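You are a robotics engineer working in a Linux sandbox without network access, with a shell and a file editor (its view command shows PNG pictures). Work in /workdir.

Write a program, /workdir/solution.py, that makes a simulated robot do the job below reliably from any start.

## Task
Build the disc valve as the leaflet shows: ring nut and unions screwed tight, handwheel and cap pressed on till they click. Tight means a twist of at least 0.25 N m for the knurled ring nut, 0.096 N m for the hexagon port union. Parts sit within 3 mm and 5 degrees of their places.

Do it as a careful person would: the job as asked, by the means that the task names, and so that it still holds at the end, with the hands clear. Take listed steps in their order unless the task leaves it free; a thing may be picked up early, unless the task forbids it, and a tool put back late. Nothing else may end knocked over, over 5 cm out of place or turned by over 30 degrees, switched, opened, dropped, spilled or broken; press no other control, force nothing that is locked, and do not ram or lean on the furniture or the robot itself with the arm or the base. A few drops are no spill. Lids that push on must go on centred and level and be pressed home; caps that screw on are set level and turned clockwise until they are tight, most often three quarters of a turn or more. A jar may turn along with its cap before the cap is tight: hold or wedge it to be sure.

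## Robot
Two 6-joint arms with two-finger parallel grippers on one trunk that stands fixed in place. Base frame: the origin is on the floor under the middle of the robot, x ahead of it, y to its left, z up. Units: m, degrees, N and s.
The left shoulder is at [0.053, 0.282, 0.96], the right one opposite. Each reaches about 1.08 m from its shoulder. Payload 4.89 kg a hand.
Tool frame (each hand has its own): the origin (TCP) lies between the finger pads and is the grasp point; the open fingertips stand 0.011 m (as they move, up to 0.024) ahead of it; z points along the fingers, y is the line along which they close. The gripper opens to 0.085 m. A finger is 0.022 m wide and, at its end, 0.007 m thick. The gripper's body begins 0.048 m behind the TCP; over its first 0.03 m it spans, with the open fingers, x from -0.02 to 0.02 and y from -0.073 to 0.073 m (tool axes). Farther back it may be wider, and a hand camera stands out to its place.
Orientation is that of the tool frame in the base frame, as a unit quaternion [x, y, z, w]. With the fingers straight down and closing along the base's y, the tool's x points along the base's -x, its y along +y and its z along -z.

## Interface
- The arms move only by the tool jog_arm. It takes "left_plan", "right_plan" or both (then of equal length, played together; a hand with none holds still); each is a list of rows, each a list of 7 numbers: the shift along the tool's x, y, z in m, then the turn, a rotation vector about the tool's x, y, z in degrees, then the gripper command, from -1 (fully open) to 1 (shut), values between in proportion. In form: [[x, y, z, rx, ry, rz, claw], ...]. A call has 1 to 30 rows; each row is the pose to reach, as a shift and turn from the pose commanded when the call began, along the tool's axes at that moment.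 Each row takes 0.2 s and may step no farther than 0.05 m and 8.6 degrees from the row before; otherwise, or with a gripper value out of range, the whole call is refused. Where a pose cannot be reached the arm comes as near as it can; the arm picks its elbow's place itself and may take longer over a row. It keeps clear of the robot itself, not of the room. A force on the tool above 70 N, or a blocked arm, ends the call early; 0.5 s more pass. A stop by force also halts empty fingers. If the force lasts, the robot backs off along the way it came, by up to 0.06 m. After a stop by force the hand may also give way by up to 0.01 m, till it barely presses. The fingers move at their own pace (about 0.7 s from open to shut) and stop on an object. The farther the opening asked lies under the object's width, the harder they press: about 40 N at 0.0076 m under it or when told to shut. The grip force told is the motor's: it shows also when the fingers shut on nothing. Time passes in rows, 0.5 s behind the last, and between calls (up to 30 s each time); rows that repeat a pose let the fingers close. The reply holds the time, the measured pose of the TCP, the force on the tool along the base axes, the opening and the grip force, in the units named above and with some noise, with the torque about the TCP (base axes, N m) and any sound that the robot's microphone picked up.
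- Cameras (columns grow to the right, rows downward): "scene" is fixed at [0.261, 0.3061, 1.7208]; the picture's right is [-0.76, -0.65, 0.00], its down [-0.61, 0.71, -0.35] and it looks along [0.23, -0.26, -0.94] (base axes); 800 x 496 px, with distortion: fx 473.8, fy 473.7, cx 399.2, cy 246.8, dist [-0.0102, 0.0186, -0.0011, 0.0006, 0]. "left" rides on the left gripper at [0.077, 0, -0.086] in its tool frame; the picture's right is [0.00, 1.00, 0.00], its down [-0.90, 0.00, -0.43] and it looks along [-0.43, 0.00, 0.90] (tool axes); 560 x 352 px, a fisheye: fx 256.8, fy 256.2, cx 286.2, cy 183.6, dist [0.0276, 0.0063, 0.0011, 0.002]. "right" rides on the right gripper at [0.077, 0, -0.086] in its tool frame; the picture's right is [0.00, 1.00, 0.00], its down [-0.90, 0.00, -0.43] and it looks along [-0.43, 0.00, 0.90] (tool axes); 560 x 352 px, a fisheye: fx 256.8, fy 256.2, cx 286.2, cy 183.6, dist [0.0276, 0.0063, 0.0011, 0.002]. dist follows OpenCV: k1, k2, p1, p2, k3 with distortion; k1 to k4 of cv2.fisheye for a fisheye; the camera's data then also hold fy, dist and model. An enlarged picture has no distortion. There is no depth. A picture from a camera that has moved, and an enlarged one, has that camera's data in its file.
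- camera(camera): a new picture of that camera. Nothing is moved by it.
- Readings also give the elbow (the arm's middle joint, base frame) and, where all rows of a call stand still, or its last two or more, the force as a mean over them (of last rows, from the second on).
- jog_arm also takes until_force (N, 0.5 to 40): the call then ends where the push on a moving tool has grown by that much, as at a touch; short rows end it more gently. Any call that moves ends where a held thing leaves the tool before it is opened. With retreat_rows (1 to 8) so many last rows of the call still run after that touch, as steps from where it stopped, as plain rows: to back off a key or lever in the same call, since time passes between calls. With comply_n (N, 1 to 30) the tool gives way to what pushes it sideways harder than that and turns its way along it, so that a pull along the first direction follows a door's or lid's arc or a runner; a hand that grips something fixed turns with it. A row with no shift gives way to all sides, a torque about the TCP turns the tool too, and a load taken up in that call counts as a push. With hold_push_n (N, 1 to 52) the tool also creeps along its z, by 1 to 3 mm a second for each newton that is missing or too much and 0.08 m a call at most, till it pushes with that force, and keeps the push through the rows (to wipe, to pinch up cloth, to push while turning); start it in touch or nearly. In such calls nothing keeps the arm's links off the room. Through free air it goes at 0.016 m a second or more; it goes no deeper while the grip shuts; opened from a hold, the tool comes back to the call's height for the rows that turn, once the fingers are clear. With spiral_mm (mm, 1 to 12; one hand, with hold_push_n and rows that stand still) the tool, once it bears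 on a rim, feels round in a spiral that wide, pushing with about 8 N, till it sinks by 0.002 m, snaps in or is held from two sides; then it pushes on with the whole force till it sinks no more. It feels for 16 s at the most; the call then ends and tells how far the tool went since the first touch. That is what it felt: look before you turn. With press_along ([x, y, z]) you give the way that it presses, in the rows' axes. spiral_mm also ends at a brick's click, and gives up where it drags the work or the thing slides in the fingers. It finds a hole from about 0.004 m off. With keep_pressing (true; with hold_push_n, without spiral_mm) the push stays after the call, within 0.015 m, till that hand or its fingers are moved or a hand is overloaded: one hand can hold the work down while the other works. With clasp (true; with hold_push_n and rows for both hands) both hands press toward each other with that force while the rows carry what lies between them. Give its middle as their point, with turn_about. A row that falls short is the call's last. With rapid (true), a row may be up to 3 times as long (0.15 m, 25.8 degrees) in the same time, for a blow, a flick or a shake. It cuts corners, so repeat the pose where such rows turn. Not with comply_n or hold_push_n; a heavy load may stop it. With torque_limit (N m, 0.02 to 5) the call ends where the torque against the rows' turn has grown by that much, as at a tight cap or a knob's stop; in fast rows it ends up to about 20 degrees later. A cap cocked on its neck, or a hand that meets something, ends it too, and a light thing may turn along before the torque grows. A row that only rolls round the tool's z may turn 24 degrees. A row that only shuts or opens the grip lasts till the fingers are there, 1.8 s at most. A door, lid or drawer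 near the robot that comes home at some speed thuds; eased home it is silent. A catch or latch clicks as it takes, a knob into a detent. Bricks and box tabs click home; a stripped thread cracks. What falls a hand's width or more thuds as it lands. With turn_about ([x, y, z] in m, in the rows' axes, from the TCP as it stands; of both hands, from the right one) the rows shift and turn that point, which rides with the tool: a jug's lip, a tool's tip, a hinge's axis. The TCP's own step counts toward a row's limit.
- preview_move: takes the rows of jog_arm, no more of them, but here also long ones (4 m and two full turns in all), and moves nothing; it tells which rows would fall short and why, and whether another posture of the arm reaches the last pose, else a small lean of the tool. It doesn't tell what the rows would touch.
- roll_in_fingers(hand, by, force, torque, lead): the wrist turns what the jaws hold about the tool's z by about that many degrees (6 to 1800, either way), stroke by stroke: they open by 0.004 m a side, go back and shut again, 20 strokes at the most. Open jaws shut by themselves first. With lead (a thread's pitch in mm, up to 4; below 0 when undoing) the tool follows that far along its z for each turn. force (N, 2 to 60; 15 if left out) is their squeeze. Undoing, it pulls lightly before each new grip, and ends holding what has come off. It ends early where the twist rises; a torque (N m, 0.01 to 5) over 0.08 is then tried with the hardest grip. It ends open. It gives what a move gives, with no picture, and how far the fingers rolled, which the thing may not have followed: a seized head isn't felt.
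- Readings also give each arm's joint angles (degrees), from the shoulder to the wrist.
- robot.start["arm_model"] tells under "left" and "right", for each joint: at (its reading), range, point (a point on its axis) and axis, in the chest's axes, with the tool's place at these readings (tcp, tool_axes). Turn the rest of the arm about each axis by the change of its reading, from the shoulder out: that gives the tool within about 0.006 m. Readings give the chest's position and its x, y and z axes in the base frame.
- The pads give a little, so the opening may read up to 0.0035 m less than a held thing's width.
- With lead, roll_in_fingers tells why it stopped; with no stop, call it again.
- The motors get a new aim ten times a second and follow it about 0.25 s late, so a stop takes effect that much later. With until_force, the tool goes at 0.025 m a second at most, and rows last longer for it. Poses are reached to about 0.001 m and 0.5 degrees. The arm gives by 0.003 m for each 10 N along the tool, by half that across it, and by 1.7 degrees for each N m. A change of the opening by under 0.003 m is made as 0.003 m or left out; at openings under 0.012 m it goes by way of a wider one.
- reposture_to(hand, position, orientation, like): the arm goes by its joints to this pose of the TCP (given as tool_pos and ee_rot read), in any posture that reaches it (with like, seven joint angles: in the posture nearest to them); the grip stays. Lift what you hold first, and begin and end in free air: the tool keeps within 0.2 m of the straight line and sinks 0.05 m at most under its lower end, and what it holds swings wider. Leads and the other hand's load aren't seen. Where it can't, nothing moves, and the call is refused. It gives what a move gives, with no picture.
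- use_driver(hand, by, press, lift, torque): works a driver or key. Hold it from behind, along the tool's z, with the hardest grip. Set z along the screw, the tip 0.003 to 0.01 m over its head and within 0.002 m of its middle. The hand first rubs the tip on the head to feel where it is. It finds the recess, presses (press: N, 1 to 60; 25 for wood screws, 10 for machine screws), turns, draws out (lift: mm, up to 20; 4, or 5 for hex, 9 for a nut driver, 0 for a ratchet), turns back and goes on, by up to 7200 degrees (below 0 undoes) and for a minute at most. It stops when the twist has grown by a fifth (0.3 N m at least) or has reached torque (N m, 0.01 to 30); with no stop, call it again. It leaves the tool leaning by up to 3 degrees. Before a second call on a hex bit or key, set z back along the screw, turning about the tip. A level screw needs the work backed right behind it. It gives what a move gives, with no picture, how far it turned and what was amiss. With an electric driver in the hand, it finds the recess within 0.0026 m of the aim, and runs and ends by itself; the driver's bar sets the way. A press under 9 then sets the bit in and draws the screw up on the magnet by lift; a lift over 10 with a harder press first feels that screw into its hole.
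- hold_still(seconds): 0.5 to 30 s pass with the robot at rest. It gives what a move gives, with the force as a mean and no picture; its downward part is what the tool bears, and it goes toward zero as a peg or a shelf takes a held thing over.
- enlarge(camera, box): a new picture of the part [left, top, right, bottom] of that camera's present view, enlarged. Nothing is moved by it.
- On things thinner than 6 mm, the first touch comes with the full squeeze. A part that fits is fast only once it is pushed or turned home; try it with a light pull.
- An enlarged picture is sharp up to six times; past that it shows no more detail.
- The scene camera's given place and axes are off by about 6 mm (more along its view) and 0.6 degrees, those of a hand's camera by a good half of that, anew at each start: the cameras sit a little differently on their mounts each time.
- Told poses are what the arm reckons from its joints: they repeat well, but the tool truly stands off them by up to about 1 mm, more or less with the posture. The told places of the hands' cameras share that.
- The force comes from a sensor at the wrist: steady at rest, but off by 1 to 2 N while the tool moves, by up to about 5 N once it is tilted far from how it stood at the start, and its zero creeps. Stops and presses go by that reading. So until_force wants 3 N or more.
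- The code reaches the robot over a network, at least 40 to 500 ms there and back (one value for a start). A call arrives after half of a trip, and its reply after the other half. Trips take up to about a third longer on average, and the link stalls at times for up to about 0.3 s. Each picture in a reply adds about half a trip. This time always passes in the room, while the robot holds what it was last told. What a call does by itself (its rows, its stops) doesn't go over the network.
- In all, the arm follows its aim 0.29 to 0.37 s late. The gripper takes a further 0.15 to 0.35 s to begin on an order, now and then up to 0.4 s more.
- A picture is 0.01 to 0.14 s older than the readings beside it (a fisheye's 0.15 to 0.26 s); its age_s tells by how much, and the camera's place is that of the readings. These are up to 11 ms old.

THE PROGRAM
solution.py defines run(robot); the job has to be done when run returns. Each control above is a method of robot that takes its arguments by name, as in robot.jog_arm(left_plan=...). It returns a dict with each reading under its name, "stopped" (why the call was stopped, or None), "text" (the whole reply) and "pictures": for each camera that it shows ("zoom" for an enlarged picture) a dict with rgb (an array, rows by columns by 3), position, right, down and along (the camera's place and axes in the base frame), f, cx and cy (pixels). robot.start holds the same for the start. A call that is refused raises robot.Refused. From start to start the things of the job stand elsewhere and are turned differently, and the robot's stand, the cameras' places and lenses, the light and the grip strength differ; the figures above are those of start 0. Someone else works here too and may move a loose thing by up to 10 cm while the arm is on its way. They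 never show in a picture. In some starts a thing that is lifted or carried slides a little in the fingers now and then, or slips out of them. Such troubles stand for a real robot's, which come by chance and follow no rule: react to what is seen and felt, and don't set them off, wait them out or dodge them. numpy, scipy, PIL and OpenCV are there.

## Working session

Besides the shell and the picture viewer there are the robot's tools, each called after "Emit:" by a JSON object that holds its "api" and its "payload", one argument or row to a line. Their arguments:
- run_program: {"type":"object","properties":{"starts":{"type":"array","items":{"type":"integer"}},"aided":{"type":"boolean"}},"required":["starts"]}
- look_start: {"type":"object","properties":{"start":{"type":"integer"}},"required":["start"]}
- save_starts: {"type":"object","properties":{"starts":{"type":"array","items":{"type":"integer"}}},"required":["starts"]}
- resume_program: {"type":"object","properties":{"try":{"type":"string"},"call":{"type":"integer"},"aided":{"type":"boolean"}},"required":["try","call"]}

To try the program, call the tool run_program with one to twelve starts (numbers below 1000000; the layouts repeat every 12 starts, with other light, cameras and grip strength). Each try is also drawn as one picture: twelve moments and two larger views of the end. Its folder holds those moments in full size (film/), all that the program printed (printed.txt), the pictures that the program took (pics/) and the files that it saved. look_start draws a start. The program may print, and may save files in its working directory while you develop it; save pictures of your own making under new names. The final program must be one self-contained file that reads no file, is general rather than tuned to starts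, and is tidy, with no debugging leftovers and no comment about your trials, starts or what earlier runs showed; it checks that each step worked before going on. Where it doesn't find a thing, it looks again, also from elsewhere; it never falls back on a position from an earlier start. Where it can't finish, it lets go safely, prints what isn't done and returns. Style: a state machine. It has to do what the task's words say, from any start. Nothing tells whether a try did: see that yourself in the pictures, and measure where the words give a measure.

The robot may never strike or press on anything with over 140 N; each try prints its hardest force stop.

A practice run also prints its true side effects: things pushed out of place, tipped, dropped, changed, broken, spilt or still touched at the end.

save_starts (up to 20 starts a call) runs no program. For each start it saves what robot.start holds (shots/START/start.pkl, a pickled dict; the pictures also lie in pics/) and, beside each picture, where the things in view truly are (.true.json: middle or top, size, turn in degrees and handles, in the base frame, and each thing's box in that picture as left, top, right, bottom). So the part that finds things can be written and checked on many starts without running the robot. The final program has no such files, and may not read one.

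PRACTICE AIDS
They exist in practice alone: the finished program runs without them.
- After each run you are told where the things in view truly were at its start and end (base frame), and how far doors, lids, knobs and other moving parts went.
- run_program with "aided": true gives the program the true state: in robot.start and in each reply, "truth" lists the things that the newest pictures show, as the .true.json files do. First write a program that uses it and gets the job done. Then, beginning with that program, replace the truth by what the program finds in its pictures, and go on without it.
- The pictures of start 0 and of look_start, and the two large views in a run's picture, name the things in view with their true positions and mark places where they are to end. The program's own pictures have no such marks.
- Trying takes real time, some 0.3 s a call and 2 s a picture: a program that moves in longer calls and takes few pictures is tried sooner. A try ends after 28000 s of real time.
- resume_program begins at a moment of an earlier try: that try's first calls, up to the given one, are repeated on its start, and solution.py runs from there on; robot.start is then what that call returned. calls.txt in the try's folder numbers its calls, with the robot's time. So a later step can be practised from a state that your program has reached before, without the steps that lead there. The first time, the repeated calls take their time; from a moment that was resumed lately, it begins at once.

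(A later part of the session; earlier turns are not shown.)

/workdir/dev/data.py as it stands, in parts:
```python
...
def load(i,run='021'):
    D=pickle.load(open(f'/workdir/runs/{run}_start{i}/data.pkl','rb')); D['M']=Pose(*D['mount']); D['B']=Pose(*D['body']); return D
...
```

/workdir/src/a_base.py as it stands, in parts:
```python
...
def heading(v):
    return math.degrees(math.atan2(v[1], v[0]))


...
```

```bash
cd /workdir && cat dev/x0.py dev/x2.py dev/x3.py dev/mk.sh dev/lib.py dev/data.py dev/two.sh; ls dev runs
```

```text
import pickle,time,os
np.set_printoptions(precision=2,suppress=True,linewidth=200)
def truth(r):
    T={}
    for t in r['truth']: T.setdefault(t['name'],[]).append(t)
    return T
def brief(h,tag=''):
    print(f"{tag}: t={h.reply['clock']} z={(h.pose.p[2]-.74)*1000:.1f} xy={h.pose.p[:2]*1000} yaw={heading(-h.pose.R[:,0]):.1f} F={h.force} T={h.torque} w={h.opening*1000:.1f} g={h.reply[h.side+'_gripper_force']} stop={h.stopped}")
def said(h):
    print('   TEXT:',' | '.join(l for l in h.reply['text'].split('\n') if not l.startswith(('left_','right_','chest','clock'))))
NP=[0]
def draw(view,shape,pose,text):
    im=np.ascontiguousarray(view.rgb[...,::-1]).astype(np.uint8)
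    pts,n=view.visible_edges(shape,pose)
    if len(pts):
        _,w=view.match(pts,n,1.5)
        for p,k in zip(view.project(pts),w): cv2.circle(im,tuple(np.round(p*16).astype(int)),14,(0,255,0) if k>0.3 else (255,0,255),-1,cv2.LINE_AA,4)
    cv2.putText(im,text,(5,50),0,.7,(0,255,255),2); NP[0]+=1; cv2.imwrite(f'fit{NP[0]:03d}.jpg',im)
SH=dict(seat=Turned(SEAT),spindle=Turned(SPINDLE),bearing=Turned(BEARING),bonnet=Turned(BONNET),nut=Turned(NUT,smooth=(2,3)),wheel=Handwheel(),cap=Turned(CAP),union=Union(),body=Body())
NAME=dict(seat='white valve seat',spindle='slotted valve spindle',bearing='bronze thrust bearing',bonnet='brass valve bonnet',nut='knurled ring nut',wheel='red valve handwheel',cap='white handwheel cap',union='hexagon port union',body='blue valve body')
HOME=dict(seat=16,spindle=18,bearing=30,bonnet=33,nut=32,union=17,wheel=72,cap=85)
FINE=[1.2,.7,.4,.25,.15]
class X:
    def __init__(s,robot):
        if 'arm_model' not in robot.start or robot.start['clock']>0:
            now=robot.start; st=pickle.load(open('/workdir/dev/xstate.pkl','rb'))
            class Fake: start=st['start']
            s.h=Hand(Fake,'left'); s.h.robot=robot; s.h.mount=Pose(*st['mount']); s.body=Pose(*st['body']); s.T=st['T']
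            s.h.note(now if 'left_tool_pos' in now else robot.hold_still(seconds=.5))
            s.h.claw=1.0 if s.h.reply['left_gripper_force']>10 else 1-2*s.h.opening/.085
            return
        s.T=truth(robot.start); h=s.h=Hand(robot,'left'); Hand(robot,'right').glide(Pose(tool_axes(0),[.3,-.55,1.1]),.045)
        t=s.T[NAME['body']][0]; c=np.array(t['centre']); P=Pose(turn(UP,t['yaw']),[c[0],c[1],.74]); sights=[]
        for yaw,lean in [(-45,0),(-45,22),(-45,-25),(60,0),(-150,0)]:
            h.glide(h.viewpoint(c,yaw,lean,.19),.045,2); v,T=h.photo(c,.078)
            Q,sc=refine(SH['body'],P,[v],[4,3,2]+FINE[:-1],[20,20,20,3,3,3]); sights.append((T,v.camera.inv@Q))
        h.mount,s.body,e=solve_mount(h.mount,sights,np.array([[-60,0,24],[60,0,24],[0,25,24],[0,-25,24]])*MM)
        s.body=Pose(turn(UP,heading(s.body.R[:,0])),s.body.p); print('calib',h.mount.p*1000,s.body.p*1000,e)
        pickle.dump(dict(start=robot.start,mount=(h.mount.R,h.mount.p),body=(s.body.R,s.body.p),T=s.T),open('xstate.pkl','wb'))
    def up(s,z=.87): s.h.glide(Pose(s.h.pose.R,[*s.h.pose.p[:2],max(z,s.h.pose.p[2])]),.02)
    def over(s,goal,z=.87,rest=0):
        s.up(z); s.h.glide(Pose(goal.R,[*goal.p[:2],max(z,goal.p[2])]),.04); s.h.glide(goal,.02,rest)
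    def pick(s,n,tipz,width,P=None,yaw=-45):
        h,sh=s.h,SH[n]
        if P is None:
            t=s.T[NAME[n]][0]; P=Pose(turn(UP,t['yaw']),[*t['centre'][:2],t['foot_top_z'][0]])
        G=Pose(tool_axes(yaw),P.p+UP*(tipz*MM+tip_reach(width*MM)))
        h.grip(width*MM+.016); s.over(G.shifted(UP*(.03+sh.height-tipz*MM)),rest=2)
        v,T=h.photo(P@sh.middle,sh.size+.008); P,sc=refine(sh,P,[v],FINE,[3,3,.2,.3,.3,10]); draw(v,sh,P,f'{n} {sc:.2f}')
        G=Pose(G.R,P.p+UP*(tipz*MM+tip_reach(width*MM))); h.glide(G,.012,1); h.grip(0); brief(h,'pick '+n)
        s.held=h.pose.inv@P; s.up()
    def measure(s,n,entry,x=0,yaw=-45):
        """goes over the place; returns the tool pose at home"""
        h,sh=s.h,SH[n]
        def home():
            z=s.held.z; R=turn_onto(tool_axes(yaw)@z,UP)@tool_axes(yaw)
            return Pose(R,s.body@[x,0,HOME[n]*MM]-R@s.held.p)
        s.over(home().shifted(UP*(entry-HOME[n]+12)*MM),rest=2)
        v,T=h.photo(h.pose@s.held@sh.middle,sh.size+.008); v.camera=h.mount; v.blockers=[(gripper(h.opening+.001),Pose())]
        H,sc=refine(sh,s.held,[v],FINE,[1.5,.3,1,.5,2,5]); draw(v,sh,H,f'held {n} {sc:.2f}'); print('held',sc,(H.p-s.held.p)*1000,angle(H.z,s.held.z),angle(H.z,-UP)); s.held=H
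        s.look_body([(sh,h.pose@H)])
        return home()
    def look_body(s,bl=()):
        v,T=s.h.photo(s.body@[0,0,.024],.072); v.blockers+=list(bl)
        B,sc=refine(SH['body'],s.body,[v],[2]+FINE[:-1],[3,3,.2,.05,.05,3]); draw(v,SH['body'],B,f'body {sc:.2f}'); print('body',sc,(B.p-s.body.p)*1000,heading(B.R[:,0])); s.body=B
    def check(s,n,x=0,dz=0,yaw=-45):
        h,sh=s.h,SH[n]; P=s.body@Pose(None,[x,0,(HOME[n]+dz)*MM]); c=P@sh.middle
        s.over(h.viewpoint(c,yaw,0,.17+sh.height/2),rest=2); v,T=h.photo(c,sh.size+.012); v.blockers.append((SH['body'],s.body))
        best=max((refine(sh,Pose(turn(UP,a),P.p+UP*d*MM),[v],FINE,[.3,.3,6,3,3,10]) for d in (-2,0,2,4,7) for a in (np.arange(0,sh.period,10) if sh.period else [0])),key=lambda a:a[1])
        draw(v,sh,best[0],f'check {n} {best[1]:.2f}'); print('check',n,round(best[1],2),(s.body.inv@best[0]).p*1000,'tilt',round(angle(best[0].z,UP),1),'yaw',round(heading(best[0].R[:,0]),1)); return best[0]
def roll(h,deg,step=20,dz=0,hold=0,**kw):
    n=math.ceil(abs(deg)/step); P=[h.pose@Pose(turn(UP,deg*(k+1)/n),[0,0,dz*(k+1)/n]) for k in range(n)]; h.play(P+P[-1:]*hold,**kw)
def nutz(s):
    h=s.h; sh=SH['nut']; P=s.body@Pose(None,[0,0,.034]); v,T=h.photo(P@sh.middle,.036)
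    Q,sc=max((refine(sh,P.shifted(UP*d*MM),[v],FINE,[.3,.3,6,1,1,10]) for d in (-2,0,2,4)),key=lambda a:a[1])
    print('  nut',round(sc,2),(s.body.inv@Q).p*1000); s.look_body([(sh,Q)])
def run(robot):
    s=X(robot); h=s.h; h.rest(); s.body=Pose(turn(UP,-148.3),[.5085,.0595,s.body.p[2]])
    built=lambda:[(SH['nut'],s.body@Pose(None,[0,0,.033])),(SH['bonnet'],s.body@Pose(None,[0,0,.033])),(SH['spindle'],s.body@Pose(None,[0,0,.018]))]
    for n,tipz,w,entry,ptop,pw in (('wheel',6,42,84,91,.028),('cap',7,24,91,100,.006)):
        sh=SH[n]
        s.up(.91); s.pick(n,tipz,w); s.up(.91)
        def home():
            z=s.held.z; R=turn_onto(tool_axes(-45)@z,UP)@tool_axes(-45)
            return Pose(R,s.body@[0,0,HOME[n]*MM]-R@s.held.p)
        s.over(home().shifted(UP*(entry-HOME[n]+12)*MM),.91,rest=2)
        v,T=h.photo(h.pose@s.held@sh.middle,sh.size+.008); v.camera=h.mount; v.blockers=[(gripper(h.opening+.001),Pose())]
        H,sc=refine(sh,s.held,[v],FINE,[1.5,.3,1,.5,2,5]); draw(v,sh,H,f'held {n} {sc:.2f}'); print('held',sc,(H.p-s.held.p)*1000,angle(H.z,s.held.z),angle(H.z,-UP)); s.held=H
        s.look_body([(sh,h.pose@H)]+built()); G=home()
        h.glide(G.shifted(UP*(entry-HOME[n]+2)*MM),.005,1); brief(h,'above')
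        h.glide(G.shifted(-UP*.002),.002,until_force=8); brief(h,'touch'); said(h); print('above home',(h.pose.p-G.p)*1000)
        h.grip(w*MM+.01); h.glide(h.pose.shifted(UP*.025),.01,2)
        s.check(n)
        top=s.body@[0,0,ptop*MM]; t=tip_reach(pw)
        h.grip(pw); s.over(Pose(tool_axes(-45),top+UP*(t+.008)),.9)
        h.glide(Pose(tool_axes(-45),top+UP*(t-.002)),.002,until_force=4); brief(h,'touch'); print('tip',(h.pose.p[2]-t-s.body.p[2])*1000)
        for f in ((32,) if n=='wheel' else (8,12,16,20,25,30,36)):
            h.play([h.pose]*8,hold_push_n=f); brief(h,f'press {f}'); said(h); print('tip',(h.pose.p[2]-t-s.body.p[2])*1000)
            if 'snap' in h.reply['text']: break
        h.glide(h.pose.shifted(UP*.025),.01); s.check(n)
    print(h.reply.keys())
import pickle,time
def pack(p): return {k:(np.asarray(v,np.uint8) if k=='rgb' else v) for k,v in p.items()}
def run(robot):
    D={'start':{k:v for k,v in robot.start.items() if k!='pictures'},'pics':{k:pack(p) for k,p in robot.start['pictures'].items()}}
    T={}
    def learn(r):
        for t in r.get('truth',[]):
            key=t['name']
            same=[u for u in T.setdefault(key,[]) if norm(np.subtract(u['centre'],t['centre']))<.012]
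            if not same: T[key].append(t)
    learn(robot.start); t0=time.time()
    b=T['blue valve body'][0]; c=np.array(b['centre']); side='left' if c[1]>-.15 else 'right'
    h=Hand(robot,side); o=Hand(robot,'right' if side=='left' else 'left'); D['side']=side
    for k in (o,h): k.glide(Pose(k.pose.R,[*k.pose.p[:2],1.13]),.04)
    sg=1 if side=='right' else -1
    o.glide(Pose(tool_axes(sg*30),[.3,sg*.45,1.15]),.045)
    def zoom(point,radius):
        frame=np.array(h.lens["rgb"].shape[1::-1])
        half=h.lens["f"]*math.atan(radius/norm(point-h.pose@h.mount.p)); half=int(np.clip(half,frame[0]/14,frame[1]/2))
        m=np.clip(np.round(h.pixel(point)),half,frame-half).astype(int)
        r=robot.enlarge(camera=side,box=[*(m-half).tolist(),*(m+half).tolist()]); learn(r)
        return dict(pack(r['pictures']['zoom']),tool=(h.pose.R,h.pose.p),opening=h.opening)
    def wide():
        r=robot.camera(camera=side); learn(r)
        return dict(pack(r['pictures'][side]),tool=(h.pose.R,h.pose.p),opening=h.opening)
    def above(p,yaw,height,lean=-10):
        R=tool_axes(yaw,lean); return Pose(R,np.array([p[0],p[1],.74+height])-R@h.mount.p)
    home=heading(c-h.linkage.points[0]); yaw=home+wrap(b['yaw']-home,90); D['yaw']=yaw
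    h.glide(above(c,yaw,.5),.045,2); D['over']=[wide(),zoom(np.array([c[0],c[1],.74]),.4)]
    sights=[];D['cal']=[]; P=Pose(turn(UP,b['yaw']),[c[0],c[1],.74]); body=Body()
    for dy,lean in [(0,0),(0,22),(0,-25),(105,0),(-105,0)]:
        h.glide(h.viewpoint(c,yaw+dy,lean,.2),.045,2); s=zoom(c,.078); D['cal'].append(s)
        tool=Pose(camera_of(s).R@h.told_mount.R.T,h.pose.p); v=View(s['rgb'],s['f'],(s['cx'],s['cy']),tool@h.mount,[(gripper(h.opening),tool)])
        Q,sc=refine(body,P,[v],[4,3,2,1.2,.7,.4,.25],[20,20,20,3,3,3]); sights.append((tool,v.camera.inv@Q))
    h.mount,B,e=solve_mount(h.mount,sights,np.array([[-60,0,24],[60,0,24],[0,25,24],[0,-25,24]])*MM)
    print('calib',h.mount.p*1000,B.p*1000,e); D['mount']=(h.mount.R,h.mount.p); D['told']=(h.told_mount.R,h.told_mount.p); D['body']=(B.R,B.p)
    h.glide(Pose(h.pose.R,[*h.pose.p[:2],1.05]),.045)
    K=np.mean([t['centre'] for n in ('blue valve body','black kit board','wooden gauge case') for t in T[n]],0); K[2]=.74; D['K']=K; D['survey']=[]
    for s,dy in ((1,0),(-1,90)):
        h.glide(above(K+s*.07*level(yaw+45),yaw+dy,.48),.045,2)
        D['survey'].append([wide()]+[zoom(K+.125*(a*level(yaw)+bb*level(yaw+90)),.15) for a in (-1,1) for bb in (-1,1)])
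    D['close']=[]; lf=T['disc valve leaflet'][0]; face=heading(np.subtract(lf['centre'],c)); face=lf['yaw']+90+180*round((face-lf['yaw']-90)/180)
    for n,ts in list(T.items()):
        for t in list(ts):
            if any(w in n for w in ('board','case','leaflet','body','gauge')) or max(t['size'])>.1: continue
            p=np.array(t['centre']); g=h.viewpoint(p,face,0,.24)
            if h.pose.p[2]>1: h.glide(Pose(g.R,[*g.p[:2],1.05]),.045)
            h.glide(g,.045,2); D['close'].append((n,t,zoom(p,.05)))
    D['T']=T; pickle.dump(D,open('data.pkl','wb')); print({k:len(v) for k,v in T.items()}); print('real',time.time()-t0)
#!/bin/sh
cd /workdir; cat src/[a-f]_*.py dev/x0.py "$@" > solution.py
import glob,pickle,sys,time,json
exec(''.join(open(f).read() for f in sorted(glob.glob('/workdir/src/*.py'))))
sys.path.insert(0,'/workdir/dev'); from mont import mont
np.set_printoptions(precision=4,suppress=True,linewidth=200)
def told(s): return Pose(Rotation.from_matrix(np.stack([s['right'],s['down'],s['along']],1)).as_matrix(),s['position'])
def mkview(s,cam,bl=()): return View(s['rgb'],s['f'],(s['cx'],s['cy']),cam,bl)
def draw(view,shape,pose,scale=1,im=None,text=None):
    if im is None: im=cv2.resize(np.ascontiguousarray(view.rgb[...,::-1]).clip(0,255).astype(np.uint8),None,fx=scale,fy=scale,interpolation=cv2.INTER_CUBIC)
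    pts,n=view.visible_edges(shape,pose,())
    if len(pts):
        _,w=view.match(pts,n,1.5); px=view.project(pts)
        for p,k in zip(px,w):
            cv2.circle(im,tuple(np.round(((p+.5)*scale-.5)*16).astype(int)),14,(0,255,0) if k>0.3 else (255,0,255),-1,cv2.LINE_AA,4)
    if text: cv2.putText(im,text,(5,20),0,.6,(0,255,255),2)
    return im
exec(open('/workdir/dev/lib.py').read())
def load(i,run='021'):
    D=pickle.load(open(f'/workdir/runs/{run}_start{i}/data.pkl','rb')); D['M']=Pose(*D['mount']); D['B']=Pose(*D['body']); return D
def mosaic(D,S,target,reach=.3,px=.0006,M=None):
    tool=Pose(*S[0]['tool']); tool=Pose(camera_R(S[0])@D['told'][0].T,tool.p)
    v=overhead(S,tool@(M or D['M']),target,reach,px); v.blockers.append((gripper(S[0]['opening']),tool)); return v
def camera_R(s): return told(s).R
KD=dict(leaflet=LEAFLET,body=BODY,case=CASE,big=LARGE_BOARD,small=SMALL_BOARD,wheel=HANDWHEEL,bonnet=BONNET,ring=RING_GAUGE,nut=NUT,seat=SEAT,spindle=SPINDLE,bearing=BEARING,plug=PLUG_GAUGE,union=UNION,cap=CAP)
SH={n:k.shape for n,k in KD.items()}; KN={k:n for n,k in KD.items()}
NAME=dict(seat='white valve seat',spindle='slotted valve spindle',bearing='bronze thrust bearing',bonnet='brass valve bonnet',nut='knurled ring nut',wheel='red valve handwheel',cap='white handwheel cap',union='hexagon port union',body='blue valve body',leaflet='disc valve leaflet',case='wooden gauge case',big='black kit board',small='black kit board',ring='steel ring gauge',plug='steel plug gauge')
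def truths(D,n):
    T=D['T'][NAME[n]]
    if n in('big','small'): T=[t for t in T if (t['size'][0]>.18)==(n=='big')]
    return T
def miss(D,n,P):
    best=None
    for t in truths(D,n):
        c=np.array(t['centre']); m=P@SH[n].middle
        if n=='leaflet': m=P@[0,.0965,.1325]
        if n=='body': m=P@[0,0,.019]
        e=(norm(m-c)*1000,angle(P.z,UP)-t['tilt'])
        if best is None or e[0]<best[0]: best=e
    return best
#!/bin/bash
export OMP_NUM_THREADS=1 OPENBLAS_NUM_THREADS=1
timeout 570 python3 $1 ${2:-0,1,2,3,4,5} ${@:4} > /tmp/a.txt 2>&1 &
timeout 570 python3 $1 ${3:-6,7,8,9,10,11} ${@:4} > /tmp/b.txt 2>&1; wait; cat /tmp/a.txt /tmp/b.txt
dev:
a.png
b.png
c.png
data.py
dims1.pkl
e1.py
e2.py
e3.py
g1.py
g2.py
g3.py
g4.py
g5.py
g6.py
g7.py
g8.py
geo.py
h0.py
lib.py
lib0.py
m0.png
m1.png
m2.png
mk.sh
mont.py
mount0.pkl
mount1.pkl
old_vision.py
p1.py
p2.py
s1.py
s10.py
s11.py
s12.py
s13.py
s2.py
s3.py
s4.py
s5.py
s6.py
s7.py
s8.py
s9.py
summ.py
t1.py
t2.py
t3.py
t4.py
t5.py
true021.pkl
two.sh
union0.pkl
union1.pkl
x0.py
x1.py
x2.py
x3.py
xstate.pkl

runs:
002_start0
004_start0
005_start0
006_start1
007_start0
008_start0
009_start0
010_start0
011_start0
012_start0
013_start0
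014_start0
015_start0
016_start0
017_start0
018_start0
019_start0
020_start0
021_start0
021_start1
021_start10
021_start11
021_start2
021_start3
021_start4
021_start5
021_start6
021_start7
021_start8
021_start9
```

```bash
cd /workdir && cat dev/s8.py dev/p1.py dev/s13.py
```

```text
exec(open('/workdir/dev/data.py').read())
orig=Bench.adopt
def spy(self,fits):
    orig(self,fits)
    for s,k,p in fits:
        if k in FIXTURES or abs(self.room(p@k.shape.skin,[(t.shape,t.pose) for t in self.loose if t.pose and t.kind in FIXTURES]).min())<.006: log.setdefault(KN[k],[]).append((s,miss(D,KN[k],p)[0]))
Bench.adopt=spy
for i in map(int,sys.argv[1].split(',')):
    D=load(i); K=np.array([*D['K'][:2],D['B'].p[2]]); V=[mosaic(D,S[1:],K) for S in D['survey']]; out=[]; log={}; t0=time.time()
    b=Bench(D['B']); b.take_stock(V,K,.3,FIXTURES); t1=time.time(); b.take_stock(V,K,.3,SMALL_THINGS,[k for k,_ in STEPS])
    for t in b.loose:
        n=KN[t.kind]; fa=max([s for s,m in log.get(n,[]) if m>7],default=0)
        ok='' if t.pose and miss(D,n,t.pose)[0]<5 and min(abs(miss(D,n,t.pose)[1]),abs(180-abs(miss(D,n,t.pose)[1])))<15 else (' MISS' if not t.pose else ' BAD%.0f/%.0f'%miss(D,n,t.pose))
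        if t.kind not in FIXTURES or ok: out.append(f'{n[:4]} {t.score*100:.0f}/{fa*100:.0f}{ok}')
    print(i,f'{t1-t0:.0f}+{time.time()-t1:.0f}s',', '.join(out),flush=True)
    pickle.dump([(KN[t.kind],t.pose and (t.pose.R,t.pose.p)) for t in b.loose],open(f'/tmp/stock{i}.pkl','wb'))
exec(open('/workdir/dev/data.py').read())
TR=pickle.load(open('dev/true021.pkl','rb'))
def world(i):
    D=load(i); b=Bench(D['B'])
    class Rb: start=dict(D['start'],pictures=D['pics'])
    h=Hand(Rb,D['side']); o=Hand(Rb,'left' if D['side']=='right' else 'right'); h.mount=D['M']
    sh=o.linkage.points[0]; out=np.sign(sh[1]); o.pose=Pose(tool_axes(30*out),sh+[.25,.17*out,.19])
    for t,(n,P) in zip(b.loose,pickle.load(open(f'/tmp/stock{i}.pkl','rb'))):
        t.pose=P and Pose(*P)
        if t.kind in SUPPORTS: b.footholds+=list((t.pose@t.shape.skin)[::8,:2])
        elif t.kind is not LEAFLET: b.footholds.append(t.middle[:2])
    for name,tr,S in D['close']:
        c=np.array(tr['centre']); t=[t for t in b.loose if t.pose and NAME[KN[t.kind]]==name and norm(t.middle-c)<.02][0]
        t.pose,s=b.close_fit(t,[mosaic(D,[S],t.middle,.05,.00022)],.008)
        if t.kind is SEAT and t.pose.z[2]<0: t.pose=t.pose@Pose(turn([1,0,0],180),[0,0,.01])
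        if t.kind is UNION and abs(tr['tilt']-90)<2:
            z=unit(t.pose.z*[1,1,0]); R=np.stack([np.cross(UP,z),np.cross(z,np.cross(UP,z)),z],1); m=t.middle; m[2]=b.top+.0085+(.016 if c[2]>.76 else 0); t.pose=Pose(R,m-R@t.shape.middle)
        elif tr['tilt']<2: t.pose=Pose(turn(UP,heading(t.pose.R[:,0])),[*t.pose.p[:2],b.top+round((t.pose.p[2]-b.top)/.008)*.008])
    return D,b,h,Planner(h,o,b)
if __name__=='__main__':
  for i in map(int,sys.argv[1].split(',')):
    D,b,h,pl=world(i); h.pose=Pose(tool_axes(D['yaw']),D['B'].p+.15*UP)
    for kind,x in STEPS:
        t=next(t for t in b.loose if t.kind is kind); site=b.body.pose@[x,0,0]; msg=f'{i} {KN[kind]} tilt {angle(t.pose.z,UP):.0f}:'; t0=time.time(); n=0
        for n in range(4):
            try: g,rest=pl.plan(t,site)
            except Trouble as e: msg+=' FAIL '+str(e); break
            H=g.tool.inv@t.pose; c=H@t.shape.middle
            msg+=f' [w{g.width*1e3:.0f}+{(g.opening-g.width)*1e3:.0f} lean {angle(g.tool.z,-UP):.0f} x{c[0]*1e3:.0f} d{(tip_reach(g.width)-c[2])*1e3:.1f}'
            if rest is None:
                f=pl.fitting(kind,site,H,g.width,h.yaw); msg+=' fit]' if f else ' NOFIT]'; break
            msg+=f' -> tilt {angle(rest.z,UP):.0f} lean {angle((rest@H.inv).z,-UP):.0f} {norm(rest.p-t.pose.p)*1e3:.0f}mm z{((rest@t.shape.skin)[:,2].min()-b.top)*1e3:.0f}]'
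            t.pose=rest if angle(rest.z,UP)>40 else Pose(None,[*rest.p[:2],(rest@t.shape.skin)[:,2].min()])
        if n or 'fit]' not in msg or '+14 lean 0' not in msg: print(msg,f'{time.time()-t0:.1f}s',flush=True)
        b.loose.remove(t); t.pose=Pose(None,[x,0,kind.home*MM]); b.fitted.append(t)
exec(open('/workdir/dev/data.py').read())
ims=[]
for i in map(int,sys.argv[1].split(',')):
    D=load(i); b=Bench(D['B']); out=[]; t0=time.time()
    for t,(n,P) in zip(b.loose,pickle.load(open(f'/tmp/stock{i}.pkl','rb'))): t.pose=P and Pose(*P)
    for name,tr,S in D['close']:
        c=np.array(tr['centre']); T=[t for t in b.loose if t.pose and NAME[KN[t.kind]]==name and norm(t.middle-c)<.02]
        if not T: out.append(name+' none'); continue
        t=T[0]; n=KN[t.kind]; v=mosaic(D,[S],t.middle,.05,.00022); P,s=b.close_fit(t,[v],.008); m=miss(D,n,P)
        alt=max([q for A,q in b.log if angle(A.z,P.z)>30],default=0)
        out.append(f'{n[:4]} {s*100:.0f}/{alt*100:.0f} {m[0]:.1f}/{m[1]:.0f}')
        if n=='union' or m[0]>3 or abs(m[1])>5: ims.append(cv2.resize(draw(v,t.shape,P,text=f'{i} {s:.2f} {alt:.2f}')[77:-77,77:-77],(300,300)))
    print(i,f'{time.time()-t0:.0f}s',', '.join(out),flush=True)
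while len(ims)%6: ims.append(ims[0]*0)
cv2.imwrite(f'/tmp/u{sys.argv[1][0]}.png',np.vstack([np.hstack(ims[k:k+6]) for k in range(0,len(ims),6)]))
```

View /workdir/start0/pics/000_scene.png

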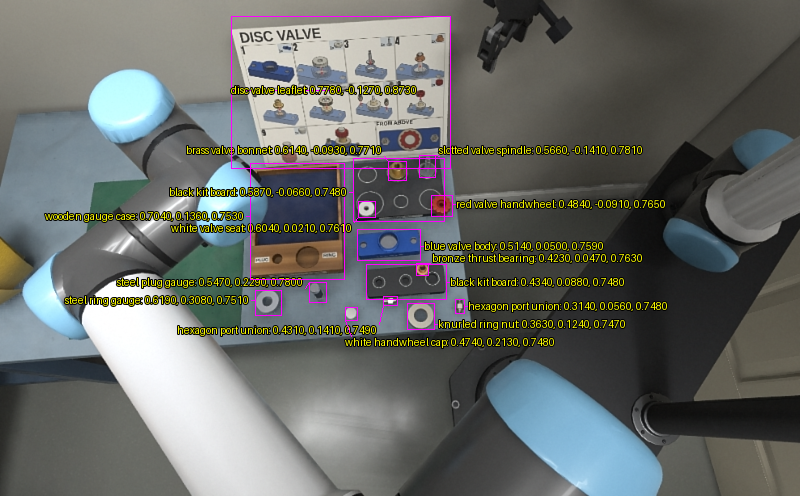

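```bash
cd /workdir && cat > dev/v1.py <<'EOF'
exec(open('/workdir/dev/data.py').read())
ims=[]
for i in range(12):
    D=load(i); im=np.ascontiguousarray(D['pics']['scene']['rgb'][...,::-1]); ims.append(cv2.resize(im,(500,310),interpolation=cv2.INTER_AREA))
    s=D['start']; print(i,D['side'],D['B'].p,round(heading(D['B'].R[:,0])),s['left_tool_pos'],s['right_tool_pos'],D['pics']['scene']['position'], s['chest position'])
cv2.imwrite('/tmp/a.png',np.vstack([np.hstack(ims[k:k+3]) for k in range(0,12,3)]))
print(D['pics']['scene'].keys(), D['start'].keys())
EOF
python3 dev/v1.py
```

```text
0 left [0.5143 0.0498 0.74  ] -134 [0.6554, 0.2546, 1.0386] [0.5287, -0.292, 1.032] [0.261  0.3061 1.7208] [0.0001, 0.0, 0.96]
1 left [0.4919 0.002  0.7395] -134 [0.6487, 0.2304, 1.033] [0.6618, -0.2571, 1.0731] [-0.2816 -0.1357  1.7436] [-0.0001, -0.0003, 0.9599]
2 left [ 0.4692 -0.0067  0.7394] -136 [0.5354, 0.1657, 0.9983] [0.5063, -0.2405, 1.0276] [0.3407 0.1607 1.7534] [0.0002, -0.0001, 0.9601]
3 left [ 0.4672 -0.001   0.7402] 39 [0.5297, 0.1825, 1.0342] [0.595, -0.288, 1.0311] [0.2078 0.2293 1.729 ] [0.0001, -0.0, 0.9601]
4 left [0.558  0.1419 0.7401] -136 [0.6426, 0.3386, 1.0568] [0.6028, -0.1142, 1.0701] [0.3606 0.424  2.0336] [-0.0, 0.0001, 0.9599]
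5 left [0.4014 0.0689 0.7401] -136 [0.5753, 0.2631, 1.0343] [0.5401, -0.1501, 1.05] [0.1092 0.3798 2.0437] [-0.0001, 0.0, 0.9599]
6 left [0.4647 0.0891 0.7405] 47 [0.6062, 0.2969, 1.016] [0.5318, -0.1762, 1.0243] [0.3925 0.2374 1.7271] [-0.0, -0.0001, 0.9601]
7 left [0.4853 0.0192 0.7395] -139 [0.691, 0.2664, 1.0112] [0.5185, -0.2136, 1.0019] [0.5425 0.3805 1.7301] [-0.0, -0.0001, 0.96]
8 right [ 0.5042 -0.3509  0.7398] -179 [0.5601, -0.021, 1.0036] [0.3835, -0.5013, 1.0186] [ 0.6316 -0.0525  1.6838] [-0.0, -0.0, 0.9599]
9 left [0.5324 0.0577 0.7406] -135 [0.5949, 0.2489, 1.0043] [0.5918, -0.2356, 1.0074] [0.3884 0.1875 1.7086] [-0.0001, -0.0001, 0.9602]
10 left [0.5324 0.059  0.7401] -135 [0.5855, 0.2275, 1.066] [0.5053, -0.2422, 0.9996] [0.2866 0.1    1.7322] [-0.0, -0.0, 0.9599]
11 left [0.4762 0.0269 0.7399] 54 [0.612, 0.2009, 1.0776] [0.5114, -0.2289, 1.0724] [0.3909 0.1748 1.7385] [-0.0001, -0.0001, 0.96]
dict_keys(['position', 'right', 'down', 'along', 'f', 'cx', 'cy', 'fy', 'dist', 'model', 'age_s', 'rgb']) dict_keys(['stopped', 'text', 'clock', 'left_tool_pos', 'left_ee_rot', 'left_contact_force', 'left_wrist_torque', 'left_opening', 'left_gripper_force', 'left_joint angles', 'left_elbow', 'right_tool_pos', 'right_ee_rot', 'right_contact_force', 'right_wrist_torque', 'right_opening', 'right_gripper_force', 'right_joint angles', 'right_elbow', 'chest position', 'chest axes', 'truth', 'arm_model'])
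```

View /tmp/a.png

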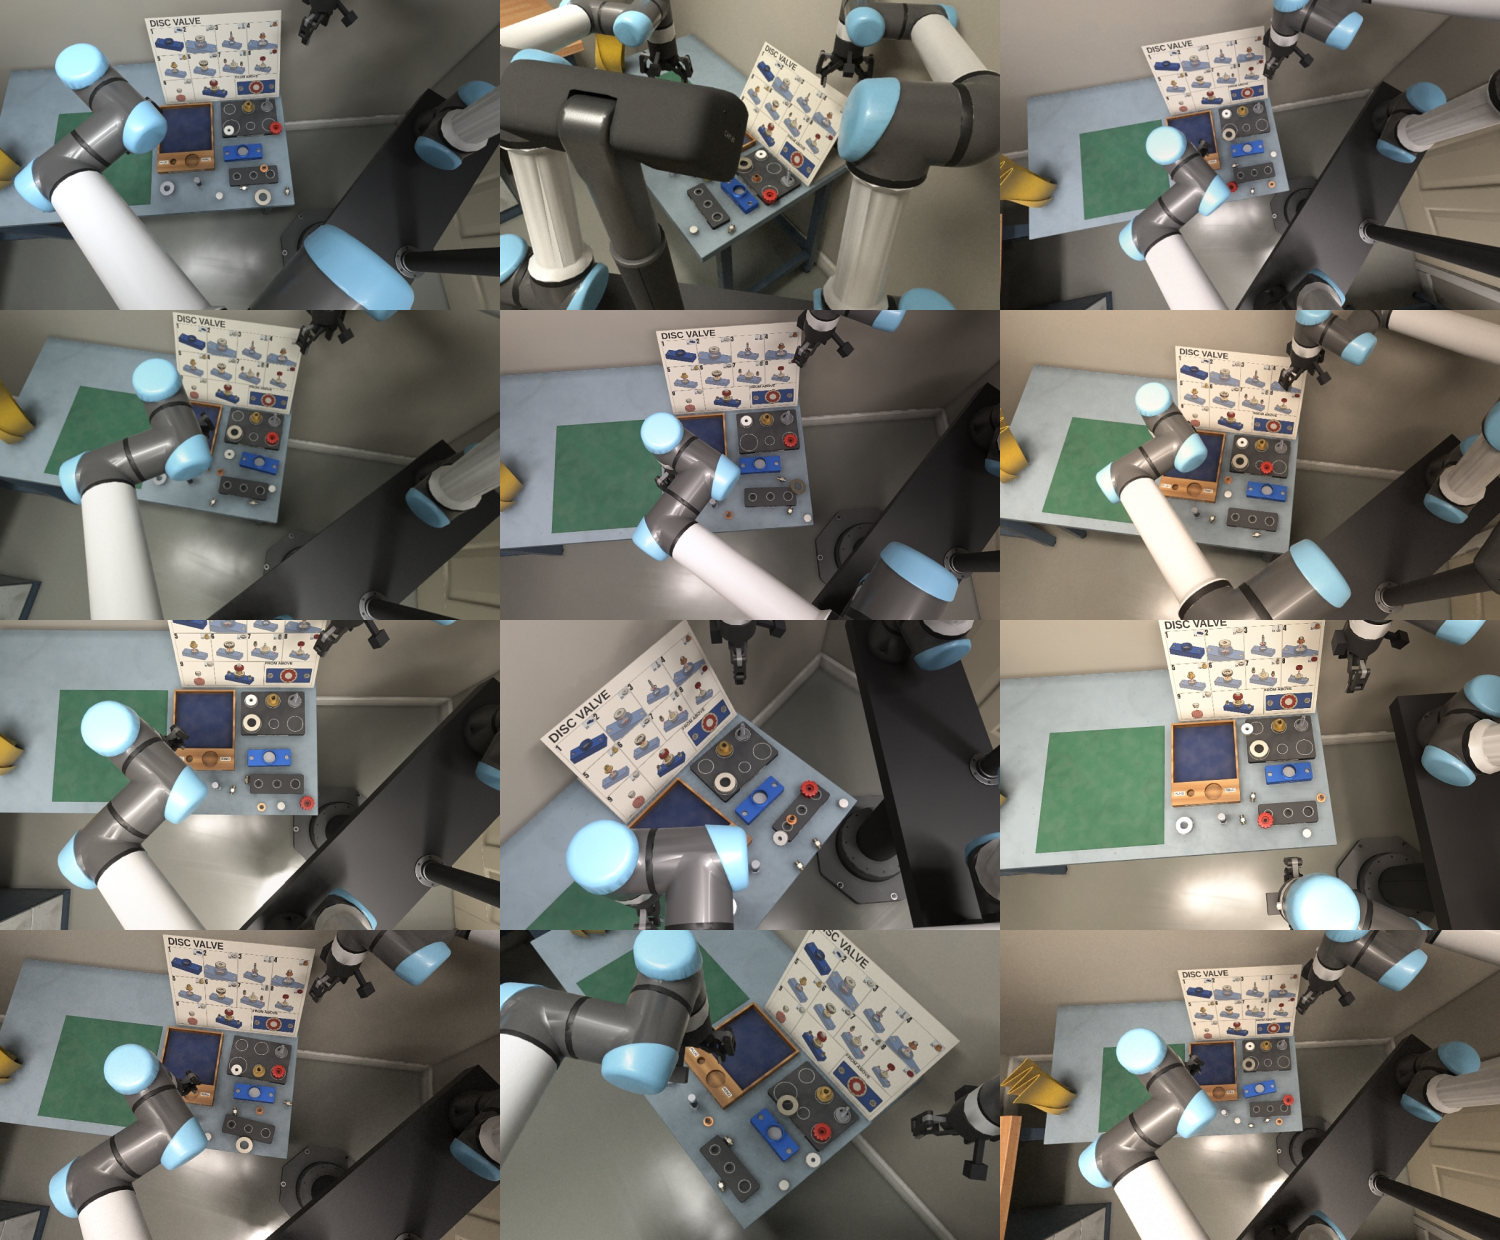

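```bash
cd /workdir && ls runs/015_start0 runs/019_start0; for r in 014 015 018 019; do echo == $r; cut -c1-210 runs/${r}_start0/printed.txt | tail -32; done; cat dev/x1.py | head -60
```

```text
runs/015_start0:
calls.txt
film
film.png
fit001.jpg
fit002.jpg
fit003.jpg
pics
printed.txt
solution.py

runs/019_start0:
calls.txt
film
film.png
fit001.jpg
fit002.jpg
fit003.jpg
fit004.jpg
fit005.jpg
fit006.jpg
fit007.jpg
pics
printed.txt
solution.py
== 014
turn: t=265.4 z=55.3 xy=[514.7  48. ] yaw=-123.5 F=[ 2.82 -3.38  0.41] T=[ 0.04 -0.03  0.35] w=53.6 g=39.6 stop=None
      helper [-2.4, 2.4, 11.0]
turn: t=267.1 z=55.3 xy=[514.8  48. ] yaw=-126.3 F=[ 3.25 -4.63  0.42] T=[0.25 0.04 0.39] w=53.6 g=39.5 stop=None
      helper [-3.3, 2.8, 11.0]
turn: t=268.8 z=55.5 xy=[515.   47.7] yaw=-129.2 F=[ 3.79 -5.51 -0.48] T=[0.34 0.   0.4 ] w=53.6 g=38.9 stop=None
      helper [-4.2, 3.2, 10.7]
turn: t=270.4 z=55.5 xy=[515.5  47.2] yaw=-132.4 F=[ 4.56 -6.01  0.61] T=[0.07 0.01 0.53] w=53.6 g=39.7 stop=None
      helper [-5.1, 4.2, 11.2]
turn: t=272.1 z=55.5 xy=[515.7  47.1] yaw=-134.8 F=[ 5.58 -7.65 -0.66] T=[0.24 0.02 0.57] w=54.0 g=39.7 stop=None
      helper [-5.9, 4.8, 11.4]
turn: t=273.7 z=55.2 xy=[515.6  47.6] yaw=-138.3 F=[ 5.56 -4.78  1.69] T=[ 0.26 -0.1   0.4 ] w=54.0 g=39.5 stop=None
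      helper [-5.1, 3.3, 13.5]
turn: t=275.5 z=55.2 xy=[515.6  47.8] yaw=-140.7 F=[ 4.95 -6.16  0.45] T=[-0.22 -0.47  0.41] w=54.0 g=39.6 stop=None
      helper [-5.1, 3.9, 13.4]
turn: t=277.2 z=55.2 xy=[515.6  47.4] yaw=-144.0 F=[ 5.88 -6.26  0.85] T=[0.24 0.14 0.64] w=54.0 g=39.1 stop=None
      helper [-4.5, 4.1, 14.1]
turn: t=278.8 z=55.4 xy=[515.9  47.1] yaw=-146.9 F=[ 5.51 -6.84  0.64] T=[0.12 0.1  0.72] w=54.0 g=39.5 stop=None
      helper [-4.5, 4.7, 13.7]
turn: t=280.5 z=55.4 xy=[516.   46.7] yaw=-149.9 F=[ 5.33 -7.95 -0.09] T=[-0.12 -0.29  0.54] w=54.0 g=39.8 stop=None
      helper [-3.8, 5.2, 13.1]
turn: t=282.1 z=55.3 xy=[515.7  46.8] yaw=-153.0 F=[ 5.14 -6.13  0.28] T=[-0.23 -0.06  0.66] w=54.0 g=39.9 stop=None
      helper [-3.3, 6.0, 13.4]
turn: t=283.8 z=55.3 xy=[515.5  46.7] yaw=-155.8 F=[ 5.06 -6.64 -0.13] T=[-0.04 -0.14  0.53] w=54.0 g=39.4 stop=None
      helper [-4.0, 4.8, 13.4]
turn: t=285.4 z=55.1 xy=[515.7  46.4] yaw=-158.9 F=[ 5.12 -7.68  0.57] T=[ 0.05 -0.16  0.66] w=54.0 g=39.5 stop=None
      helper [-4.0, 5.4, 13.4]
turn: t=287.1 z=55.1 xy=[515.8  46.8] yaw=-162.1 F=[ 4.84 -7.25  0.1 ] T=[-0.02 -0.01  0.59] w=54.0 g=39.1 stop=None
      helper [-3.1, 5.8, 13.1]
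rest: t=291.0 z=55.2 xy=[515.9  46.8] yaw=-162.2 F=[ 4.93 -6.25  0.09] T=[0.12 0.   0.47] w=54.0 g=39.7 stop=None
  nut 0.22 [ 0.37  0.98 31.35]
body 0.04756874517392621 [ 0.26  2.4  -0.02] -136.97228702889453
open: t=294.0 z=55.4 xy=[515.7  46.9] yaw=-162.2 F=[ 0.24 -0.8  -0.2 ] T=[ 0.1  -0.02  0.01] w=66.0 g=0.1 stop=None
== 015
start: t=235.9 z=57.8 xy=[514.2  48.9] yaw=-50.6 F=[-0.81 -0.41  0.73] T=[ 0.   -0.13  0.14] w=53.6 g=39.4 stop=None
body 0.3956522132855778 [-0.16 -1.39  0.15] -136.5904654346798
air: t=241.2 z=130.1 xy=[514.1  48.6] yaw=-50.6 F=[-0.04 -1.13 -0.37] T=[ 0.14  0.01 -0.01] w=37.2 g=0.0 stop=None
touch: t=245.0 z=69.7 xy=[514.9  48.8] yaw=-30.1 F=[0.2 0.1 1.1] T=[-0.04  0.01  0.01] w=37.2 g=0.1 stop=stopped in row 5 (left hand): the force on the tool changed by as much as was asked; the commanded pose n
70.37202414416687
press: t=247.4 z=69.8 xy=[514.2  47.9] yaw=-30.3 F=[-9.12  5.3  36.16] T=[0.09 0.1  0.  ] w=36.4 g=8.0 stop=None
   TEXT: left joints allow a turn about the tool's z of: [170.0, -180.0]
turn: t=249.0 z=69.8 xy=[514.1  47.7] yaw=-32.7 F=[-11.69   5.38  43.71] T=[0.17 0.08 0.21] w=36.4 g=7.8 stop=None
turn: t=250.7 z=69.8 xy=[514.3  48. ] yaw=-35.5 F=[-11.05   6.87  43.97] T=[-0.01  0.13  0.36] w=36.4 g=8.0 stop=None
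turn: t=252.3 z=69.8 xy=[514.5  47.8] yaw=-38.2 F=[-10.75   6.73  43.13] T=[-0.12  0.09  0.49] w=36.4 g=7.7 stop=None
turn: t=254.0 z=69.5 xy=[515.3  47.5] yaw=-41.2 F=[-7.14  3.55 42.95] T=[-0.05  0.25  0.48] w=36.9 g=7.9 stop=None
turn: t=255.7 z=69.5 xy=[515.9  46.8] yaw=-44.3 F=[-5.43  0.36 42.24] T=[-0.04  0.46  0.44] w=36.9 g=7.9 stop=None
turn: t=257.3 z=69.4 xy=[515.7  45.5] yaw=-47.1 F=[-3.24 -3.45 40.54] T=[-0.33  0.62  0.47] w=36.9 g=7.7 stop=None
turn: t=259.0 z=69.2 xy=[516.5  44.6] yaw=-50.3 F=[-2.42 -5.61 40.72] T=[-0.35  0.58  0.48] w=37.2 g=7.5 stop=None
turn: t=260.6 z=69.4 xy=[516.9  44.1] yaw=-53.1 F=[-1.09 -7.56 40.44] T=[-0.31  0.61  0.5 ] w=36.9 g=7.8 stop=None
turn: t=262.3 z=69.1 xy=[517.2  43. ] yaw=-56.5 F=[  0.13 -10.7   39.64] T=[-0.2   0.71  0.49] w=36.9 g=7.6 stop=None
turn: t=263.9 z=69.6 xy=[517.8  42.8] yaw=-59.1 F=[  0.84 -13.05  39.35] T=[-0.16  0.66  0.55] w=36.9 g=7.1 stop=None
turn: t=265.5 z=69.6 xy=[517.8  42.6] yaw=-62.1 F=[  1.49 -13.65  39.  ] T=[-0.29  0.78  0.55] w=36.9 g=6.8 stop=None
turn: t=267.2 z=69.1 xy=[517.1  43.4] yaw=-65.0 F=[ -1.04 -12.    39.77] T=[0.   0.52 0.59] w=37.2 g=7.5 stop=None
turn: t=268.9 z=69.3 xy=[516.9  42.5] yaw=-68.1 F=[ -0.22 -13.55  39.3 ] T=[-0.11  0.62  0.6 ] w=37.2 g=8.3 stop=None
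turn: t=270.5 z=69.3 xy=[516.5  41.8] yaw=-71.0 F=[ -1.84 -14.    40.13] T=[-0.12  0.63  0.55] w=37.2 g=7.8 stop=None
rest: t=272.2 z=69.3 xy=[516.5  41.8] yaw=-71.0 F=[ -1.86 -13.88  40.15] T=[-0.11  0.67  0.4 ] w=37.2 g=8.3 stop=None
  nut 0.22 [-0.1   0.21 30.63]
body 0.6406355962172849 [-0.1   1.34 -0.14] -137.3662259067909
up: t=275.4 z=112.0 xy=[513.9  47.9] yaw=-72.0 F=[-0.2 -0.5 -0.7] T=[ 0.06 -0.02  0.01] w=37.6 g=0.0 stop=None
body 0.3996794649054518 [-0.2   1.79  0.1 ] -137.76219756904294
== 018
grip: t=407.4 z=64.5 xy=[553.9  88. ] yaw=129.7 F=[0.3  0.33 0.23] T=[ 0.   -0.04  0.02] w=12.4 g=39.9 stop=None
turn: t=412.8 z=63.4 xy=[553.9  87.7] yaw=-170.4 F=[-0.7  0.   3.3] T=[ 0.07 -0.01  0.03] w=12.4 g=40.0 stop=None
  union 0.72 [-53.77  -0.02  20.01] 18.4
grip: t=428.4 z=63.8 xy=[554.2  87.6] yaw=129.9 F=[-0.6  -0.79  0.04] T=[ 0.12 -0.06  0.01] w=12.4 g=39.5 stop=None
turn: t=433.6 z=62.5 xy=[554.2  87.8] yaw=-170.4 F=[-1.1 -0.2  5. ] T=[ 0.09 -0.01  0.03] w=12.4 g=39.9 stop=None
  union 0.73 [-53.74   0.13  19.05] 17.8
grip: t=449.1 z=62.4 xy=[553.9  87.5] yaw=129.7 F=[ 0.47 -0.65 -0.28] T=[0.08 0.09 0.02] w=12.4 g=39.7 stop=None
turn: t=454.4 z=61.4 xy=[554.   87.6] yaw=-170.2 F=[-1.1 -0.7  3.4] T=[ 0.16 -0.07  0.03] w=12.4 g=39.6 stop=None
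  union 0.71 [-53.69   0.15  17.85] 17.9
grip: t=469.9 z=61.2 xy=[554.2  87.8] yaw=130.1 F=[-0.89 -0.39  1.23] T=[ 0.02 -0.11  0.01] w=12.4 g=39.6 stop=None
turn: t=473.7 z=60.4 xy=[554.  88.] yaw=-41.9 F=[-0.3  0.5  0.2] T=[-0.03 -0.07 -0.11] w=12.4 g=39.8 stop=stopped in row 14 (left hand): the torque grew by the amount asked; the commanded pose is now the measur
  union 0.7 [-54.04  -0.03  17.05] 14.2
hex: t=485.9 z=50.1 xy=[554.1  87.9] yaw=73.9 F=[-0.14 -0.71  0.14] T=[ 0.09 -0.03  0.01] w=16.8 g=40.0 stop=None
turn: t=487.6 z=50.1 xy=[554.1  87.9] yaw=72.3 F=[-0.1  -0.41  0.63] T=[0.02 0.   0.17] w=16.8 g=40.6 stop=None
turn: t=489.2 z=50.1 xy=[554.3  87.7] yaw=70.4 F=[ 0.18 -0.85  0.56] T=[ 0.09 -0.05  0.17] w=16.8 g=39.7 stop=None
turn: t=491.0 z=50.1 xy=[554.5  87.5] yaw=68.4 F=[ 0.44 -0.41  0.52] T=[-0.04 -0.09  0.2 ] w=16.8 g=40.0 stop=None
turn: t=492.6 z=50.3 xy=[554.5  87.5] yaw=66.5 F=[ 0.66 -0.48  0.11] T=[0.01 0.01 0.17] w=17.2 g=40.2 stop=None
turn: t=494.3 z=50.3 xy=[554.4  87.8] yaw=64.2 F=[ 1.4  -1.52  0.34] T=[-0.09 -0.09  0.15] w=17.2 g=40.6 stop=None
turn: t=495.9 z=50.3 xy=[554.7  87.6] yaw=62.5 F=[ 0.25 -1.1   0.69] T=[ 0.   -0.07  0.17] w=17.2 g=39.7 stop=None
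turn: t=497.6 z=50.3 xy=[554.2  87.9] yaw=60.2 F=[ 1.12 -1.77  0.72] T=[0.07 0.01 0.22] w=17.2 g=40.0 stop=None
  union 0.67 [-54.24   0.38  17.15] 1.6
body 0.08711202923781469 [-0.87  1.92 -0.02] -137.58127622354885
== 019
body 0.5811432360833472 [-0.57  0.47  0.13] -148.3124781475598
body 0.5789495987451997 [-0.08  0.07 -0.02] -148.33634015385616
pick wheel: t=523.5 z=44.9 xy=[484.  -90.9] yaw=-44.7 F=[-0.76 -0.41 -0.05] T=[ 0.08 -0.13  0.01] w=42.0 g=39.0 stop=None
held 0.6243785543712072 [-0.14 -0.26  0.  ] 0.11272547771157139 0.31448039972436415
body 0.5971235406500227 [ 0.04 -0.1   0.08] -148.31294998726966
above: t=533.4 z=115.2 xy=[508.8  59.3] yaw=-45.3 F=[-0.9 -0.4  0.1] T=[ 0.05 -0.11  0.02] w=42.0 g=38.4 stop=None
touch: t=535.8 z=102.2 xy=[509.3  59.2] yaw=-44.9 F=[-1.1 -0.1  5.2] T=[0.11 0.   0.01] w=42.0 g=39.5 stop=None
   TEXT: left joints allow a turn about the tool's z of: [150.0, -190.0]
above home [0.6  0.11 0.83]
check wheel 0.74 [-0.44  0.11 72.86] tilt 0.2 yaw 15.5
touch: t=551.6 z=115.9 xy=[508.8  59.5] yaw=-44.9 F=[-0.6  0.2  0.7] T=[-0.02 -0.08  0.02] w=26.0 g=0.0 stop=stopped in row 8 (left hand): the force on the tool changed by as much as was asked; the commanded po
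tip 91.58032468455268
press 10: t=554.0 z=115.8 xy=[508.9  59.4] yaw=-44.9 F=[-1.76  0.56  9.21] T=[0.07 0.05 0.01] w=26.0 g=0.3 stop=None
   TEXT: left joints allow a turn about the tool's z of: [150.0, -190.0]
tip 91.4803246845527
press 16: t=556.5 z=115.7 xy=[508.9  59.5] yaw=-44.9 F=[-2.63  0.84 15.46] T=[0.05 0.03 0.02] w=26.4 g=1.2 stop=None
   TEXT: left joints allow a turn about the tool's z of: [150.0, -190.0]
tip 91.3803246845527
press 22: t=558.9 z=115.5 xy=[509.   59.6] yaw=-44.9 F=[-3.48  0.96 21.37] T=[0.02 0.11 0.02] w=26.4 g=2.4 stop=None
   TEXT: left joints allow a turn about the tool's z of: [150.0, -190.0]
tip 91.18032468455273
press 28: t=561.4 z=114.6 xy=[508.6  59.8] yaw=-44.9 F=[-3.99  2.11 26.73] T=[0.12 0.16 0.02] w=26.8 g=2.2 stop=None
   TEXT: left joints allow a turn about the tool's z of: [150.0, -190.0] | heard: snap
tip 90.28032468455271
press 34: t=564.5 z=114.9 xy=[507.9  58.9] yaw=-44.9 F=[-6.19  2.67 34.02] T=[0.14 0.4  0.01] w=24.4 g=8.7 stop=None
   TEXT: left joints allow a turn about the tool's z of: [150.0, -190.0]
tip 90.58032468455268
press 40: t=567.0 z=114.9 xy=[508.   58.9] yaw=-44.9 F=[-8.51  0.85 39.38] T=[0.16 0.43 0.02] w=24.4 g=8.5 stop=None
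   TEXT: left joints allow a turn about the tool's z of: [150.0, -190.0]
tip 90.58032468455268
check wheel 0.74 [-0.36  0.45 71.51] tilt 0.2 yaw 15.5
def run(robot):
    s=X(robot); h=s.h
    for n,tipz,w,entry,stop in [('seat',4.5,36,38,34),('spindle',42,12,38,18),('bearing',4,17,84,30),('bonnet',12,24,84,33)]:
        s.pick(n,tipz,w); G=s.measure(n,entry)
        h.glide(G.shifted(UP*(entry-HOME[n]+3)*MM),.01,2); brief(h,'above')
        if n=='bearing': stop=35
        h.glide(G.shifted(UP*(stop-HOME[n]-(0 if n in('seat','bearing') else 2))*MM),.004,until_force=8); brief(h,'in'); said(h); print('depth',((h.pose@s.held).p-s.body.p)*1000)
        h.grip(w*MM+.008); said(h); s.up(); s.check(n)
    n='nut'; s.pick(n,3,54); G=s.measure(n,84)
    h.glide(G.shifted(UP*.012),.01,2); brief(h,'above')
    h.glide(G,.002,until_force=6); brief(h,'in'); said(h); print('depth',((h.pose@s.held).p-s.body.p)*1000)
    h.rest(); brief(h,'rest')
```

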